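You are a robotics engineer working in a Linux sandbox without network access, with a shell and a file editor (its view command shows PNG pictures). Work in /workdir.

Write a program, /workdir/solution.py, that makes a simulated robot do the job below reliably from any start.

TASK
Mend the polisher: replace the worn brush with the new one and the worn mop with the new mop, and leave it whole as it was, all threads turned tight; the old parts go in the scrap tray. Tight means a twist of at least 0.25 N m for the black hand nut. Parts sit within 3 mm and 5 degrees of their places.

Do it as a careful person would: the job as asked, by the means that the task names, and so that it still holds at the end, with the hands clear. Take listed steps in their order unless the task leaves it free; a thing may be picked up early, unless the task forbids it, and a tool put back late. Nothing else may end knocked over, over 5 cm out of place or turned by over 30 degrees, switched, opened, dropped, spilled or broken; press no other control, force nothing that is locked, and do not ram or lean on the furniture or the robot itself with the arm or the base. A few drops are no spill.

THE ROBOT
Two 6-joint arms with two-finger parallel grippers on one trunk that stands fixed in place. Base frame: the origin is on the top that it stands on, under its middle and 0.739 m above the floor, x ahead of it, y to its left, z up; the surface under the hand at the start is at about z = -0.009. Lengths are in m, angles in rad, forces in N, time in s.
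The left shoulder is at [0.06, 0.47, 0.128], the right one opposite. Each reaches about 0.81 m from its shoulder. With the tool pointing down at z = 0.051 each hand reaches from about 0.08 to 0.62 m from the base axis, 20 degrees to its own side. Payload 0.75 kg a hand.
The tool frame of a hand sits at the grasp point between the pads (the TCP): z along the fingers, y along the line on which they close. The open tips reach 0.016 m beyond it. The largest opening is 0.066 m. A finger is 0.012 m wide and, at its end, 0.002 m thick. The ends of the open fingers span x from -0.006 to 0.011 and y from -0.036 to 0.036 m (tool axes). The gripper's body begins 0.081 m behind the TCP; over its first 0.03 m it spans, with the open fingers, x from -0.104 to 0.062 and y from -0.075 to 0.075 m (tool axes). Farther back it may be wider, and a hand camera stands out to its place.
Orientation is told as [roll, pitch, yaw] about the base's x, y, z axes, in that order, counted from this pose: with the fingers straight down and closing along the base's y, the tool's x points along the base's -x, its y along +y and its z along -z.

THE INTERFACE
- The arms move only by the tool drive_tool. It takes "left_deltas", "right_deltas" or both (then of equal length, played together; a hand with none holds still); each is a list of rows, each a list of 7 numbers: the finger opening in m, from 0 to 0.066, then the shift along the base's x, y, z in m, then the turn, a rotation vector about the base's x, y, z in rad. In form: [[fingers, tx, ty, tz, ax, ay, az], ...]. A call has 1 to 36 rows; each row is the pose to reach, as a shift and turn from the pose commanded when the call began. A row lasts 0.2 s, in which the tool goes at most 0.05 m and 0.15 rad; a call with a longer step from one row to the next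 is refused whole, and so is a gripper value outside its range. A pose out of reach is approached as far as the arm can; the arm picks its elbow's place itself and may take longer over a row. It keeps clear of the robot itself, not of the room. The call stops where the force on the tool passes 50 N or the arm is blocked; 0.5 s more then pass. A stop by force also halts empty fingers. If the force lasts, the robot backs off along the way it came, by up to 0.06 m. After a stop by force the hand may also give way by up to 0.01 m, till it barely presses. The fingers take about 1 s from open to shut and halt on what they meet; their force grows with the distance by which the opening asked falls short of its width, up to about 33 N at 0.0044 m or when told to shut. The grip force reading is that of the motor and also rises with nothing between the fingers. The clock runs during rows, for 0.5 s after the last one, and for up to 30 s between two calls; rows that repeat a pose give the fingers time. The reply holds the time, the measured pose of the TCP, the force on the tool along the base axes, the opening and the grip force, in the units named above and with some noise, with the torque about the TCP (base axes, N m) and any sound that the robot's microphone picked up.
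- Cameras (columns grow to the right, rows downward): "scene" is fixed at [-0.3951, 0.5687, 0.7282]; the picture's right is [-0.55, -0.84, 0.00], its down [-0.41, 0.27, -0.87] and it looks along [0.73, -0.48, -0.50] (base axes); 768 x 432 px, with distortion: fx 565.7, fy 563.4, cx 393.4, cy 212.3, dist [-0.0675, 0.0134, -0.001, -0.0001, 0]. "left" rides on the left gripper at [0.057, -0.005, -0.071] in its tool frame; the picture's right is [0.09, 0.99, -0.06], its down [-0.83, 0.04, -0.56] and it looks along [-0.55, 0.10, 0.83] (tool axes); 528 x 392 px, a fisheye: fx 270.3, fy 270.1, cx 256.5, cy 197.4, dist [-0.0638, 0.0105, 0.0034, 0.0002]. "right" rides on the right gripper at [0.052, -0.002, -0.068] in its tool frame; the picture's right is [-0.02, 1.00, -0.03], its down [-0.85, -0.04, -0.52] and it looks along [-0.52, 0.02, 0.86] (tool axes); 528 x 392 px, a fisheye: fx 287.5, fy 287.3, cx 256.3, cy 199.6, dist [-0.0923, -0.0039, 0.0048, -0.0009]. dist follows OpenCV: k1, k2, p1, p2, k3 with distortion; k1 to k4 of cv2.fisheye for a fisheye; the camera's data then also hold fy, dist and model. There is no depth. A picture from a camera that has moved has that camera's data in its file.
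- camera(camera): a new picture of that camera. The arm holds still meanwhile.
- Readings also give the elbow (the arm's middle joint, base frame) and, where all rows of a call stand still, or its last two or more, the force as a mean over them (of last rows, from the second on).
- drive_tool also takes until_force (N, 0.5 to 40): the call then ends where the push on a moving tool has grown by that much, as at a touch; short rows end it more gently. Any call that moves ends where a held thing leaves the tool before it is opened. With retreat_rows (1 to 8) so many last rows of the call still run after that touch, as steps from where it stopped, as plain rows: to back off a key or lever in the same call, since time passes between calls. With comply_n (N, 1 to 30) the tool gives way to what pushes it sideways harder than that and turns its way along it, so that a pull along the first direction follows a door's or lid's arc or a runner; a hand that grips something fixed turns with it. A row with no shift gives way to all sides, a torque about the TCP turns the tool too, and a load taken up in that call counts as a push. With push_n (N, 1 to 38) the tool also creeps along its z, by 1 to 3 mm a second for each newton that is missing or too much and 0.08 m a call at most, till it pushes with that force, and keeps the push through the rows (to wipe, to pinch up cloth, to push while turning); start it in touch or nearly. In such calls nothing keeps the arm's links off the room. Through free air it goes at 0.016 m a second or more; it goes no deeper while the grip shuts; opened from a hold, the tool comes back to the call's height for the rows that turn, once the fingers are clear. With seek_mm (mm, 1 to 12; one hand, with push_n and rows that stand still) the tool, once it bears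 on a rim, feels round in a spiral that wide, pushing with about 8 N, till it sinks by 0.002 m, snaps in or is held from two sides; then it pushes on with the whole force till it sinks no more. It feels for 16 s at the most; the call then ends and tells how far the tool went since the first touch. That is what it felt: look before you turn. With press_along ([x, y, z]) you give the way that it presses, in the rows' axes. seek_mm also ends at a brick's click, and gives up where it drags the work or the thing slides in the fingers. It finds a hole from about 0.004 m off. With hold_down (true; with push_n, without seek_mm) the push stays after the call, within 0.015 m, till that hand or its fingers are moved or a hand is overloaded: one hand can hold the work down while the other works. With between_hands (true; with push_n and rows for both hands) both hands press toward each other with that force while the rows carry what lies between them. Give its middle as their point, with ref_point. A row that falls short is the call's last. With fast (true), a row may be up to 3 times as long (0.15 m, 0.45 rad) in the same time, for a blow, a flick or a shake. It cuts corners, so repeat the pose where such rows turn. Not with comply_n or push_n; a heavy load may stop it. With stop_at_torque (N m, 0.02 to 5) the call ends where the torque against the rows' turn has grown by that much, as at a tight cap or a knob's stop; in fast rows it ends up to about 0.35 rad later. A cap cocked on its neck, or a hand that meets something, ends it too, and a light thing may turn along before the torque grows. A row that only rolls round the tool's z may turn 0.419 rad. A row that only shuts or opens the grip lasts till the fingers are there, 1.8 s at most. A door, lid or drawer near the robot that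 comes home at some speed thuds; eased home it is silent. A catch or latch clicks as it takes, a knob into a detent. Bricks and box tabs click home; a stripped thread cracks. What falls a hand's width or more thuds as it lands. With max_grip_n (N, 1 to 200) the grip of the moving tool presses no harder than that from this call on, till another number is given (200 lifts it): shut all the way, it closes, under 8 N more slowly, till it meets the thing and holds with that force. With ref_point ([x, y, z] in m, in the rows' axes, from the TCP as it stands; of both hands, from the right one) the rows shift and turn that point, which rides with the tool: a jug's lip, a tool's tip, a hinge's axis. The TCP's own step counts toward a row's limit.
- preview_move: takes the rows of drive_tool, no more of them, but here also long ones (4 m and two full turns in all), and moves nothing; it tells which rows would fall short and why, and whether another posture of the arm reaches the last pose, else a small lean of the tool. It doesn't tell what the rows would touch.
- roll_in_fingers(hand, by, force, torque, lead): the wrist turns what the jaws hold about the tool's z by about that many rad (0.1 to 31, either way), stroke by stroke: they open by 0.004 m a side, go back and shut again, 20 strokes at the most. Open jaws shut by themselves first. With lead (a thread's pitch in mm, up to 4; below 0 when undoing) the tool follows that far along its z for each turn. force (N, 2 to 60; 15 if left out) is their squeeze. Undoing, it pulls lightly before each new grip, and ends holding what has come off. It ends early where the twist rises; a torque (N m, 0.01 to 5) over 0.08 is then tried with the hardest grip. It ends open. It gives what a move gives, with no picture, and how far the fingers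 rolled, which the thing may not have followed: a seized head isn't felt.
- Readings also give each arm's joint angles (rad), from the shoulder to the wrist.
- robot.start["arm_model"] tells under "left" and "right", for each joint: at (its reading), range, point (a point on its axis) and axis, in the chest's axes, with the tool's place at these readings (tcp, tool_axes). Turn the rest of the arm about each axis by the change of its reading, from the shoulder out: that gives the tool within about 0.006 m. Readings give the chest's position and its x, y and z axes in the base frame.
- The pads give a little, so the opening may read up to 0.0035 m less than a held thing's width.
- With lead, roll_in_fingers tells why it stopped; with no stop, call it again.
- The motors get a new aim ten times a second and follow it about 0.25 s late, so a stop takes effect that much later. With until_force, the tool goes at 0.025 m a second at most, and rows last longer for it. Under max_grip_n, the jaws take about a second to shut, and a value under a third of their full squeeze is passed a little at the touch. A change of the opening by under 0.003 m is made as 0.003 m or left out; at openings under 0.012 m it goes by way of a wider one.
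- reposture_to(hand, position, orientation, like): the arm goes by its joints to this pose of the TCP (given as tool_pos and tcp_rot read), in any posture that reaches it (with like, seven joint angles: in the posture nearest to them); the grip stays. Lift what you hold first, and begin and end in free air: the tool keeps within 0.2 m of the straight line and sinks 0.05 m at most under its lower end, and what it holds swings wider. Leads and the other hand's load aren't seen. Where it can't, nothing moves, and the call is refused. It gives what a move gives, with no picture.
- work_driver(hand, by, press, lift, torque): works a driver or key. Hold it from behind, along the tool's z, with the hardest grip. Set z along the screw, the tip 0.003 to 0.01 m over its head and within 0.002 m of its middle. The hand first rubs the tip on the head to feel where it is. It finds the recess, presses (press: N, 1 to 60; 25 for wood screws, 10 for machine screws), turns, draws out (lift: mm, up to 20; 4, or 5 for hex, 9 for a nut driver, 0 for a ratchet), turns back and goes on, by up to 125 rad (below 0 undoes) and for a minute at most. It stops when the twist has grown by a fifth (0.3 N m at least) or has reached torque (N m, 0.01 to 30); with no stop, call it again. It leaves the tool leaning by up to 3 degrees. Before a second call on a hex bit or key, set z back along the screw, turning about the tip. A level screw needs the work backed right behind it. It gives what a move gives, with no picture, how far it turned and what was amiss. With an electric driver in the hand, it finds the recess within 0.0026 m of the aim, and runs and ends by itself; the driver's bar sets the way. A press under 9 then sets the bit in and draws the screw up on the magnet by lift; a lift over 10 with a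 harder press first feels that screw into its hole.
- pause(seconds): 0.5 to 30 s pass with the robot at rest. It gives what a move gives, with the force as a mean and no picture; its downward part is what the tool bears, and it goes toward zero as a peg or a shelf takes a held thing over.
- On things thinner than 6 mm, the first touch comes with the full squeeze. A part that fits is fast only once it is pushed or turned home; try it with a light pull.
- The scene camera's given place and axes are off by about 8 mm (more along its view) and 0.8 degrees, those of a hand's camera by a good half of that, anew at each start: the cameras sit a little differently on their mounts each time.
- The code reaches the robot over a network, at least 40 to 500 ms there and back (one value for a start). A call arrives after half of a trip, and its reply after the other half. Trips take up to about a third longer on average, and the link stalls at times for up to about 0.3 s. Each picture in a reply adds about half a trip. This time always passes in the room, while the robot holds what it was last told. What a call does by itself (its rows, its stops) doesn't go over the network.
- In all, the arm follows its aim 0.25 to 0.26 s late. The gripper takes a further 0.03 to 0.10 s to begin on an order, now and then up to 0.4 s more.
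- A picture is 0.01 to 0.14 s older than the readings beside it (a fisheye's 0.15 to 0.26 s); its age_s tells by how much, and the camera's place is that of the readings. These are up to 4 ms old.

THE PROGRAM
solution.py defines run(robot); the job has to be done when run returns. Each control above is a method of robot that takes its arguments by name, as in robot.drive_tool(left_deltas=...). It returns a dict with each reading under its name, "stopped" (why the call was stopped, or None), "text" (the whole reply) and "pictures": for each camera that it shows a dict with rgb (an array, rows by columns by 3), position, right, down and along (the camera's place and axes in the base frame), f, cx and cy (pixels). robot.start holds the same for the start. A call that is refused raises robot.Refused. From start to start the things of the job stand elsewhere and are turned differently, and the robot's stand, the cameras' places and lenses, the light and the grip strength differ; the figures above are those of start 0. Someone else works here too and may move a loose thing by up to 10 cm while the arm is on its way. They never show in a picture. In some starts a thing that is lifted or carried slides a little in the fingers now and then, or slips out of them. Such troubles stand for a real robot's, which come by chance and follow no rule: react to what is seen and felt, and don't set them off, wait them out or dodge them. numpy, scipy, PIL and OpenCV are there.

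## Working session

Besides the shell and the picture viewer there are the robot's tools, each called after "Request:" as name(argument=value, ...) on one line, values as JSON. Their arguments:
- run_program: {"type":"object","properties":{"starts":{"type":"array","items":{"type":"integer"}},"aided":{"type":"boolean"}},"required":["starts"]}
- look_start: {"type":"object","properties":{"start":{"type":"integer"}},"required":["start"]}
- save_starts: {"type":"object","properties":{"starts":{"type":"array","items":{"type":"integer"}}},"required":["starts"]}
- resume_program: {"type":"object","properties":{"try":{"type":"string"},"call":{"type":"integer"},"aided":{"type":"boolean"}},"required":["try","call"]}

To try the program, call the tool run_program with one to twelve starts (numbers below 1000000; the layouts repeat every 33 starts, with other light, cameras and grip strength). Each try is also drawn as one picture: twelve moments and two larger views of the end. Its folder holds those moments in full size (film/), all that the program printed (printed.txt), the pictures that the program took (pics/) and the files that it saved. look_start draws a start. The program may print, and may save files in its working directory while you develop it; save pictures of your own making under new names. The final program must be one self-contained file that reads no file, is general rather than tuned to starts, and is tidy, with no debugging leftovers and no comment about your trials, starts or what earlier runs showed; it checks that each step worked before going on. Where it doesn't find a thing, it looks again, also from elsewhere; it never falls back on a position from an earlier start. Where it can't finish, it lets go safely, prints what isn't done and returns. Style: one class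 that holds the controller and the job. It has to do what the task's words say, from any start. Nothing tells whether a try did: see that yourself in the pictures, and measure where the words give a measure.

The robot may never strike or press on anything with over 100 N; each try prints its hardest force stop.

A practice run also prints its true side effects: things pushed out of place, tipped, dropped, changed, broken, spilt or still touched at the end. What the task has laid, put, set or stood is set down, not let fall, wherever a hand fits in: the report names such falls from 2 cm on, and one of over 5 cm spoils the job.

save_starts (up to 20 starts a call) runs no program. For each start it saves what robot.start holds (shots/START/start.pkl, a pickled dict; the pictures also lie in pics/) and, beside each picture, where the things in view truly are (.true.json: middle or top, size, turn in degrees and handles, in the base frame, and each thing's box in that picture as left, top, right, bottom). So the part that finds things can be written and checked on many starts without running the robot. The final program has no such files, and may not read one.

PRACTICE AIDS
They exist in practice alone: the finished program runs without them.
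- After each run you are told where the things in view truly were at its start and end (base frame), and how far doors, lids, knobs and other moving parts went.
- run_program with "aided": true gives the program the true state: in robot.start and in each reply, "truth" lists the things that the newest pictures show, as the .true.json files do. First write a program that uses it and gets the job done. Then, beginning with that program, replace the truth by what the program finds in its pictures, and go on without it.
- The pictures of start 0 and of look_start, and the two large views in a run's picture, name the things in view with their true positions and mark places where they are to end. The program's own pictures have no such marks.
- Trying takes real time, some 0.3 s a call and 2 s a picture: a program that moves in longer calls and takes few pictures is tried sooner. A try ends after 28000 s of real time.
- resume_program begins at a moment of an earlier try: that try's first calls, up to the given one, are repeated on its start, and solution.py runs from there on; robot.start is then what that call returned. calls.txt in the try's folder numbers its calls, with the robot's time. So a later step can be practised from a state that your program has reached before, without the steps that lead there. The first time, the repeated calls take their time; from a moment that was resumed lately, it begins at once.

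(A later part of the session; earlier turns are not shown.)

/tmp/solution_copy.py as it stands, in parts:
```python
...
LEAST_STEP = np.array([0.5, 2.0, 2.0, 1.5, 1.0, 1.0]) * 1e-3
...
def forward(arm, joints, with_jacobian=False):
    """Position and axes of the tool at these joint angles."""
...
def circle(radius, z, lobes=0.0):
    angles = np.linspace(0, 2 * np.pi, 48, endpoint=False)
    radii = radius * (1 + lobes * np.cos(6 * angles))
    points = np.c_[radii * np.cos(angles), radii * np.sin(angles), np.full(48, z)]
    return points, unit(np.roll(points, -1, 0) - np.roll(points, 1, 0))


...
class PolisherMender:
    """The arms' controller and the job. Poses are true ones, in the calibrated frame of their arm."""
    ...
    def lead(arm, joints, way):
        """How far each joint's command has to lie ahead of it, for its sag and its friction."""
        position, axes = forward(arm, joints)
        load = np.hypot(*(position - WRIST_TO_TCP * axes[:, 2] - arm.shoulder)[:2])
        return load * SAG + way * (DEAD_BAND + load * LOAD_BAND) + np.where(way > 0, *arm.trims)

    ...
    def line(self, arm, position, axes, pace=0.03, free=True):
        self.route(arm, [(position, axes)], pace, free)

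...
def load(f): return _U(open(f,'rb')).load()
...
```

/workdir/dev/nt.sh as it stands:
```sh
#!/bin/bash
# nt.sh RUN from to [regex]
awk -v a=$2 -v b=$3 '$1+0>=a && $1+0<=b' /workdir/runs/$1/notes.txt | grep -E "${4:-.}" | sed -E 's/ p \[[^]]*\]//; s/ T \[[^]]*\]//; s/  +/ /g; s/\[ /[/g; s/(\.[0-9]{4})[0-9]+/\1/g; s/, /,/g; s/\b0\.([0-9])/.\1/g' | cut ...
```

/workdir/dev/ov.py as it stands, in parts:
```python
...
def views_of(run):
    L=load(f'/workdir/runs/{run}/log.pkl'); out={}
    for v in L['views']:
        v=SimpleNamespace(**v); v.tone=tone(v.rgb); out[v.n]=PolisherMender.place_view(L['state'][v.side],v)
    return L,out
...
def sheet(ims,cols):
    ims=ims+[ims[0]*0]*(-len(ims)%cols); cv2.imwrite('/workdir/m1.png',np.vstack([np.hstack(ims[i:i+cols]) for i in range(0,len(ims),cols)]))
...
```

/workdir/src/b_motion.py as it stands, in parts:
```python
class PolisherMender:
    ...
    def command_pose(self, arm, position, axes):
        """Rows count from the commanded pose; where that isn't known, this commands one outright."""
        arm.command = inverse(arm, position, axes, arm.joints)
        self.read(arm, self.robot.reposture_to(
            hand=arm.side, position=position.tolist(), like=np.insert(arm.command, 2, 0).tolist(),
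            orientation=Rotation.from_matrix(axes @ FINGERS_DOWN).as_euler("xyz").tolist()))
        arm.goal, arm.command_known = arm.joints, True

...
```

```bash
cd /workdir && dev/nt.sh 017_start17 238 383 'short|stroke|pull| nut |grasp|set down|lying|spot|tray|stack.*XX' | sed -E 's/F \[[^]]*\]//' | cut -c1-150;  dev/nt.sh 017_start6 95 190 'short|stroke|pull' | sed -E 's/F \[[^]]*\]//' | cut -c1-150
```

```text
242 369.8 stroke -.64 twist -.04 q6 -.32  gap .0346 [.339,.017,.221] [.21,.232] 114.0 2
245 372.2 nut 7.0359 .4119 [.7644]
251 380.6 pull -2.8  gap .0356 [.339,.017,.229] [.22,.239] 115.0 0
258 417.1 set down e [-0. 4.9 -.3] [1.7 -.5 .2]  gap .0356 [.111,-.164,.007] [-.002,.017] 135.0 0
261 421.9 CHECKPOINT nut parked 23:13:55
267 430.7 spot [.094 -.099 .0012] .0253
278 447.5 grasp e [-.9 -.5 .7] [.3 -0. -.2]  gap .0365 [.339,.018,.196] [.19,.203] -168.0 0
286 461.5 set down e [-.3 3.4 1. ] [.8 -.1 0. ]  gap .0277 [.091,-.095,.004] [-.002,.01] -143.0 0
295 477.0 tray (354.9812,-310.7843) (254.9509,136.0084) 4.9697 ([.351,-.31,.02],[.006,.034],95.0,0)
305 493.2 grasp e [.5 .1 .4] [.4 0. -0. ]  gap .0455 [.339,.018,.175] [.16,.19] 70.0 0
314 509.7 set down e [.9 -.6 1.8] [.1 -.6 .2]  gap .031 [.403,-.306,.026] [.01,.041] 36.0 0
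323 522.7 tray (354.7586,-311.1034) (254.4513,135.8624) 4.7636 ([.351,-.31,.02],[.006,.034],95.0,0)
332 537.7 grasp e [.3 -.8 .9] [-.2 -.1 .1]  gap .0461 [.34,.017,.142] [.125,.16] 65.0 0
343 557.5 set down e [4. 1.8 1. ] [.7 -1.1 .2]  gap .0317 [.307,-.312,.028] [.01,.045] 38.0 0
353 574.4 spot [.128 -.01 .0012] .0179
359 583.7 lying new brush [.2937 .15 .0387 .0055 .0214 .2113 1.0274] [.7668] [.4509] ([.288,.148,.024],[.006,.041],78.0,0)
365 598.3 lying new brush [.2931 .1501 .0391 -.0034 .0057 -.1548 1.0274] [.7457] [.4189] ([.288,.148,.024],[.006,.041],78.0,0)
368 603.5 grasp e [-.1 -.9 1. ] [-.4 -.1 -.2]  gap .0461 [.288,.147,.024] [.006,.041] 78.0 0
373 613.1 set down e [-.2 -1.5 -.3] [-.4 .1 0. ]  gap .0317 [.121,-.014,.015] [-.002,.033] 50.0 0
98 140.6 stroke -5.80 twist -.03 q6 -2.90  gap .0327 [.317,-.057,.201] [.192,.21] 11.0 0
108 153.9 stroke -2.77 twist -.07 q6 -1.38  gap .0327 [.317,-.058,.202] [.192,.211] 174.0 0
117 166.0 stroke -2.40 twist -.04 q6 -1.20  gap .0327 [.317,-.058,.202] [.193,.211] -50.0 0
125 176.9 stroke -2.40 twist -.03 q6 -1.20  gap .0328 [.317,-.058,.203] [.193,.212] 91.0 0
132 187.0 stroke -2.40 twist -.04 q6 -1.19  gap .0334 [.317,-.058,.203] [.194,.212] -131.0 0
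137 192.1 pull 5.9  gap .0334 [.317,-.058,.203] [.194,.212] -131.0 0
142 200.1 stroke -2.40 twist -.05 q6 -1.19  gap .0342 [.317,-.058,.204] [.195,.213] 7.0 0
149 207.2 pull 5.9  gap .0336 [.317,-.058,.204] [.195,.213] 7.0 0
154 215.0 stroke -2.40 twist -.06 q6 -1.20  gap .0343 [.317,-.058,.204] [.195,.214] 145.0 0
160 221.1 pull 5.8  gap .0335 [.317,-.058,.204] [.195,.214] 145.0 0
165 228.9 stroke -2.40 twist -.02 q6 -1.20  gap .0334 [.317,-.058,.205] [.196,.214] -80.0 0
172 236.2 pull 5.8  gap .0323 [.317,-.058,.205] [.196,.214] -81.0 0
177 244.7 stroke -2.40 twist .00 q6 -1.20  gap .0328 [.317,-.058,.206] [.194,.218] 57.0 7
188 255.7 pull -.0  gap .0324 [.317,-.057,.211] [.202,.22] 56.0 0
```

```bash
cd /workdir && cat > dev/calls.py <<'E'
import sys; sys.path.insert(0,'/workdir/dev')
from ov import *
L=load(f'/workdir/runs/{sys.argv[1]}/log.pkl')
for n,name,kw,r,st in L['log']:
    if int(sys.argv[2])<=n<=int(sys.argv[3]):
        side='left' if 'left_deltas' in kw or kw.get('hand')=='left' else 'right'
        print(n,r.get('t'),name[:5],len(kw.get(side+'_deltas',[])),[b for b in st if b not in('drive','follow','route','line','look')][:2],r.get(side+'_tool_pos',''),r.get(side+'_finger_gap',''),r.get('stopped') or '',[l for l in r['text'].split('\n') if not l.startswith(('left','right','t:','chest'))] if name!='camera' else '')
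E
python3 dev/calls.py 017_start17 250 261; python3 dev/calls.py 017_start6 323 340
```

```text
250 379.2 drive 1 ['set_fingers', 'unscrew_nut'] [0.3393, 0.0157, 0.2311] 0.0356  []
251 380.6 drive 3 ['shift', 'unscrew_nut'] [0.3391, 0.0149, 0.24] 0.0356  []
252 405.8 drive 3 ['draw_up', 'unscrew_nut'] [0.3381, 0.0143, 0.2478] 0.0356  []
253 407.1 drive 2 ['draw_up', 'unscrew_nut'] [0.3391, 0.0162, 0.2501] 0.0356  []
254 411.5 drive 18 ['travel', 'set_down'] [0.1113, -0.1741, 0.0435] 0.0356  []
255 412.9 drive 3 ['set_down', 'park'] [0.1112, -0.1747, 0.0312] 0.0356  []
256 414.6 drive 4 ['shift', 'set_down'] [0.1117, -0.1742, 0.0194] 0.0356  []
257 415.9 drive 2 ['shift', 'set_down'] [0.1122, -0.1722, 0.0179] 0.0356  []
258 417.1 drive 2 ['shift', 'set_down'] [0.1125, -0.1697, 0.0178] 0.0356  []
259 418.2 drive 1 ['let_go', 'set_down'] [0.1124, -0.1699, 0.0178] 0.0356  []
260 420.3 drive 1 ['set_fingers', 'let_go'] [0.113, -0.1699, 0.0183] 0.0497  []
261 421.9 drive 4 ['let_go', 'set_down'] [0.1126, -0.1742, 0.0542] 0.0497  []
323 448.8 drive 3 ['roll', 'views_from'] [0.3202, -0.0584, 0.2478] 0.066  []
324 452.6 drive 16 ['travel', 'views_from'] [0.1011, 0.0286, 0.0893] 0.066  []
325 454.0 drive 4 ['roll', 'views_from'] [0.1011, 0.0262, 0.0849] 0.066  []
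326 None camer 0 ['views_from', 'find_lying']    
327 455.8 drive 5 ['roll', 'views_from'] [0.1006, 0.026, 0.0845] 0.066  []
328 None camer 0 ['views_from', 'find_lying']    
329 457.1 drive 3 ['roll', 'views_from'] [0.1013, 0.0261, 0.0845] 0.066  []
330 481.9 drive 4 ['travel', 'reach_down'] [0.1181, 0.0257, 0.0564] 0.044  []
331 483.1 drive 3 ['reach_down', 'grasp'] [0.1187, 0.031, 0.0477] 0.044  []
332 484.1 drive 2 ['centre', 'reach_down'] [0.1176, 0.0292, 0.0477] 0.044  []
333 485.1 drive 2 ['centre', 'reach_down'] [0.1176, 0.0294, 0.048] 0.044  []
334 486.1 drive 2 ['centre', 'reach_down'] [0.1175, 0.0294, 0.048] 0.044  []
335 487.1 drive 2 ['centre', 'reach_down'] [0.1159, 0.0295, 0.048] 0.044  []
336 488.7 drive 5 ['shift', 'reach_down'] [0.1159, 0.0326, 0.0285] 0.044  []
337 489.7 drive 2 ['shift', 'grasp'] [0.1157, 0.0337, 0.0281] 0.0439  []
338 490.9 drive 1 ['set_fingers', 'grasp'] [0.115, 0.0337, 0.028] 0.029  []
339 492.1 drive 3 ['shift', 'put_on'] [0.1146, 0.0298, 0.0337] 0.029  []
340 None camer 0 ['check_grip', 'put_on']    
```

```bash
cd /workdir && cat > dev/an6.py <<'E'
import sys; sys.path.insert(0,'/workdir/dev')
from ov import *
W,H=1400,170; ims=[]
for run in sys.argv[1:]:
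    L=load(f'/workdir/runs/{run}/log.pkl'); N=L['log'][-1][0]
    for j in (1,2,4):
        im=np.full((H,W,3),255,np.uint8)
        for y in range(-20,21,10): cv2.line(im,(0,H//2-3*y),(W,H//2-3*y),(200,200,200) if y else (0,0,0))
        for n in range(0,N,50): cv2.putText(im,str(n),(n*W//N,H-3),0,.4,(0,0,0))
        for l in L['log']:
            if l[1]=='reposture_to': cv2.line(im,(l[0]*W//N,0),(l[0]*W//N,H),(0,160,0))
        for n,side,free,known,q0,goal,q,cmd,way,tr in L['moves']:
            if side!='right': continue
            a=L['state'][side]; a.trims*=0; r=(cmd-q-PolisherMender.lead(a,q,np.zeros(6)))*1e3; w=np.sign(q-q0)*(abs(q-q0)>.004); w=np.where(way,way,w)
            cv2.circle(im,(n*W//N,int(H//2-3*r[j])),3 if w[j] else 1,{1:(0,0,255),-1:(255,0,0),0:(120,120,120)}[int(w[j])],-1 if free or not w[j] else 1)
        cv2.putText(im,f'{run} j{j+1}',(5,15),0,.5,(0,0,0)); ims.append(im)
sheet(ims,1)
E
python3 dev/an6.py 017_start6 017_start17
```

```text
(no output)
```

View /workdir/m1.png

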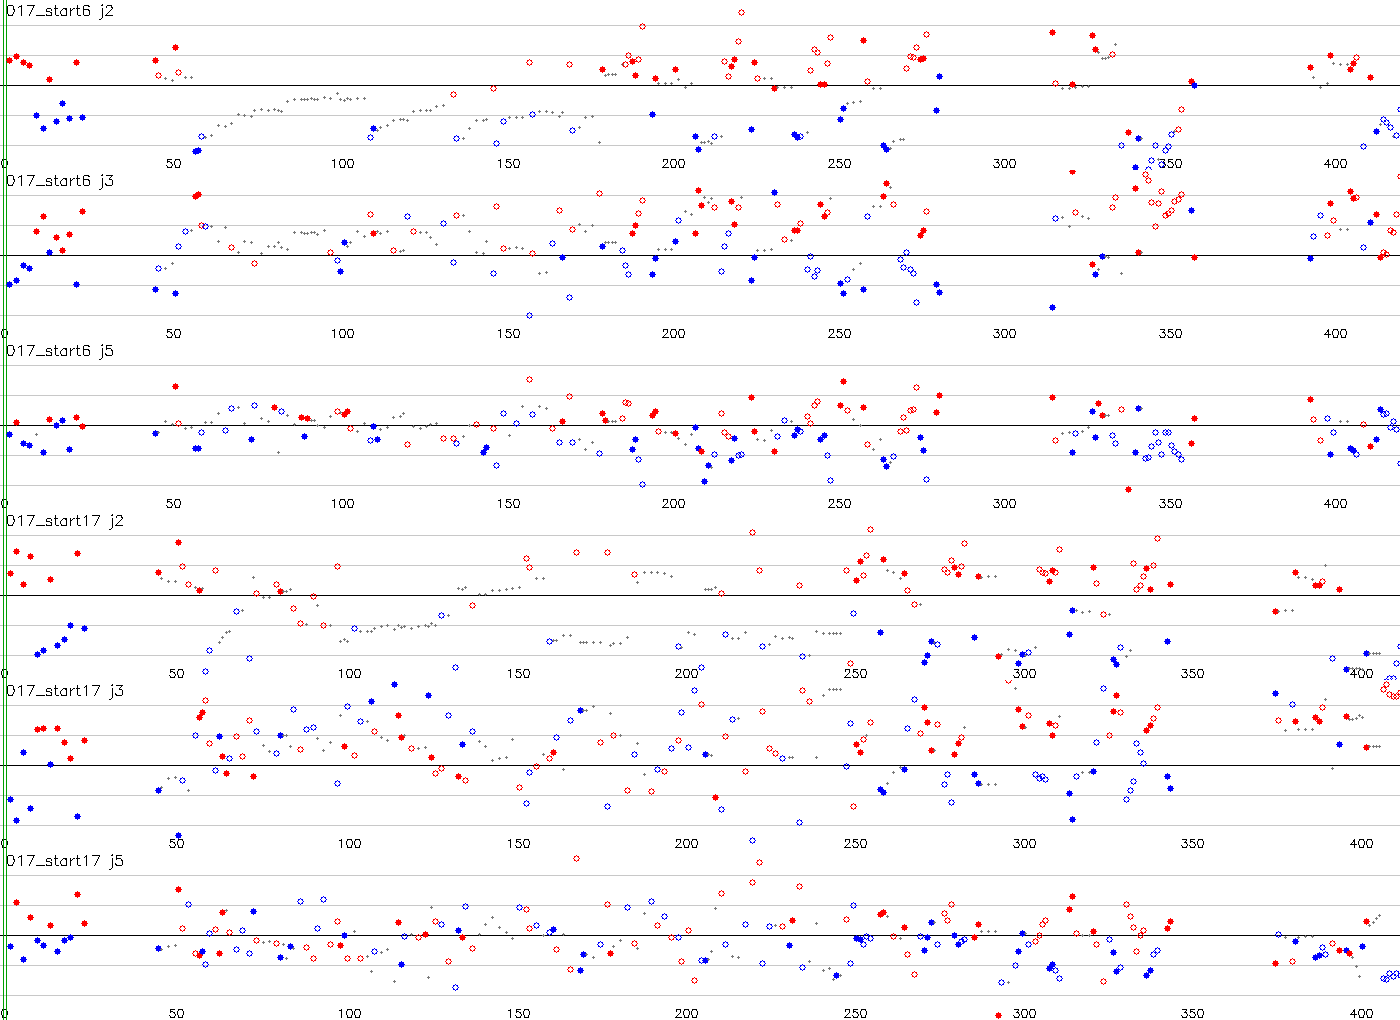

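```bash
cd /workdir && cat > dev/an7.py <<'E'
import sys; sys.path.insert(0,'/workdir/dev')
from ov import *
D=[]
for run in sys.argv[1:]:
    L=load(f'/workdir/runs/{run}/log.pkl'); by={l[0]:l[4] for l in L['log']}
    for s in ('left','right'):
        a=L['state'][s]; a.trims*=0; seq=[]
        for n,side,free,known,q0,goal,q,cmd,way,tr in L['moves']:
            if side!=s: continue
            w=np.where(way,way,np.sign(goal-q0)*(abs(goal-q0)>LEAST_STEP)); who=[b for b in by[n] if b not in('drive','follow','route','line')]
            p,_,J=forward(a,q,True)
            seq.append((free,w,cmd-q-PolisherMender.lead(a,q,w),J,np.linalg.norm((p-forward(a,q0)[0])[:2])>.06,'approach' if who[:2]==['shift','reach_down'] else 'line' if who[0] in('reach_down','put_on','set_down') else who[0]))
        D.append(seq)
def sim(g,keep,clip,gc,damp=0):
    E={}
    for seq in D:
        t=np.zeros((2,6))
        for free,w,r,J,far,who in seq:
            if far: t*=keep
            e=(r-np.where(w>0,*t))*(w!=0); E.setdefault(who,[]).append(J[:3]@e*1e3)
            if damp:
                W=J*np.r_[1,1,1,.1,.1,.1][:,None]; e=np.linalg.solve(W.T@W+damp**2*np.eye(6),W.T@W@e)
            if free: t=np.clip(t+(gc if who=='centre' else g)*e*[w>0,w<0],-clip,clip)
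    return ' '.join('%s xy %.2f z %.2f |'%(k,np.sqrt((np.array(E[k])[:,:2]**2).sum(1).mean()),np.sqrt((np.array(E[k])[:,2]**2).mean())) for k in('travel','line','approach','centre'))
for P in [(0,1,.012,0),(.7,1,.012,.7),(.7,0,.012,.7),(.7,.5,.012,.7),(.5,.5,.012,.3),(.3,1,.012,.3),(.5,.5,.012,0),(.7,.5,.02,.2),(.9,.3,.02,.2),(.7,.5,.02,.2,.03)]: print(P,sim(*P))
E
python3 dev/an7.py 016_start6 016_start17 017_start6 017_start17
```

```text
(0, 1, 0.012, 0) travel xy 1.91 z 1.71 | line xy 1.60 z 2.05 | approach xy 1.06 z 2.34 | centre xy 1.31 z 0.24 |
(0.7, 1, 0.012, 0.7) travel xy 2.54 z 2.37 | line xy 1.50 z 1.67 | approach xy 1.16 z 2.11 | centre xy 1.19 z 0.23 |
(0.7, 0, 0.012, 0.7) travel xy 1.95 z 1.80 | line xy 1.45 z 1.53 | approach xy 1.15 z 2.29 | centre xy 1.20 z 0.24 |
(0.7, 0.5, 0.012, 0.7) travel xy 2.06 z 1.84 | line xy 1.43 z 1.61 | approach xy 1.16 z 2.25 | centre xy 1.19 z 0.23 |
(0.5, 0.5, 0.012, 0.3) travel xy 2.00 z 1.79 | line xy 1.37 z 1.66 | approach xy 0.97 z 2.11 | centre xy 1.15 z 0.22 |
(0.3, 1, 0.012, 0.3) travel xy 2.18 z 1.94 | line xy 1.41 z 1.50 | approach xy 0.90 z 1.95 | centre xy 1.08 z 0.21 |
(0.5, 0.5, 0.012, 0) travel xy 1.99 z 1.79 | line xy 1.38 z 1.66 | approach xy 0.94 z 2.11 | centre xy 1.27 z 0.24 |
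(0.7, 0.5, 0.02, 0.2) travel xy 2.05 z 1.87 | line xy 1.43 z 1.62 | approach xy 1.13 z 2.25 | centre xy 1.21 z 0.22 |
(0.9, 0.3, 0.02, 0.2) travel xy 2.02 z 1.85 | line xy 1.56 z 1.64 | approach xy 1.39 z 2.43 | centre xy 1.29 z 0.23 |
(0.7, 0.5, 0.02, 0.2, 0.03) travel xy 2.01 z 1.71 | line xy 1.39 z 1.63 | approach xy 1.02 z 1.95 | centre xy 1.16 z 0.22 |
```

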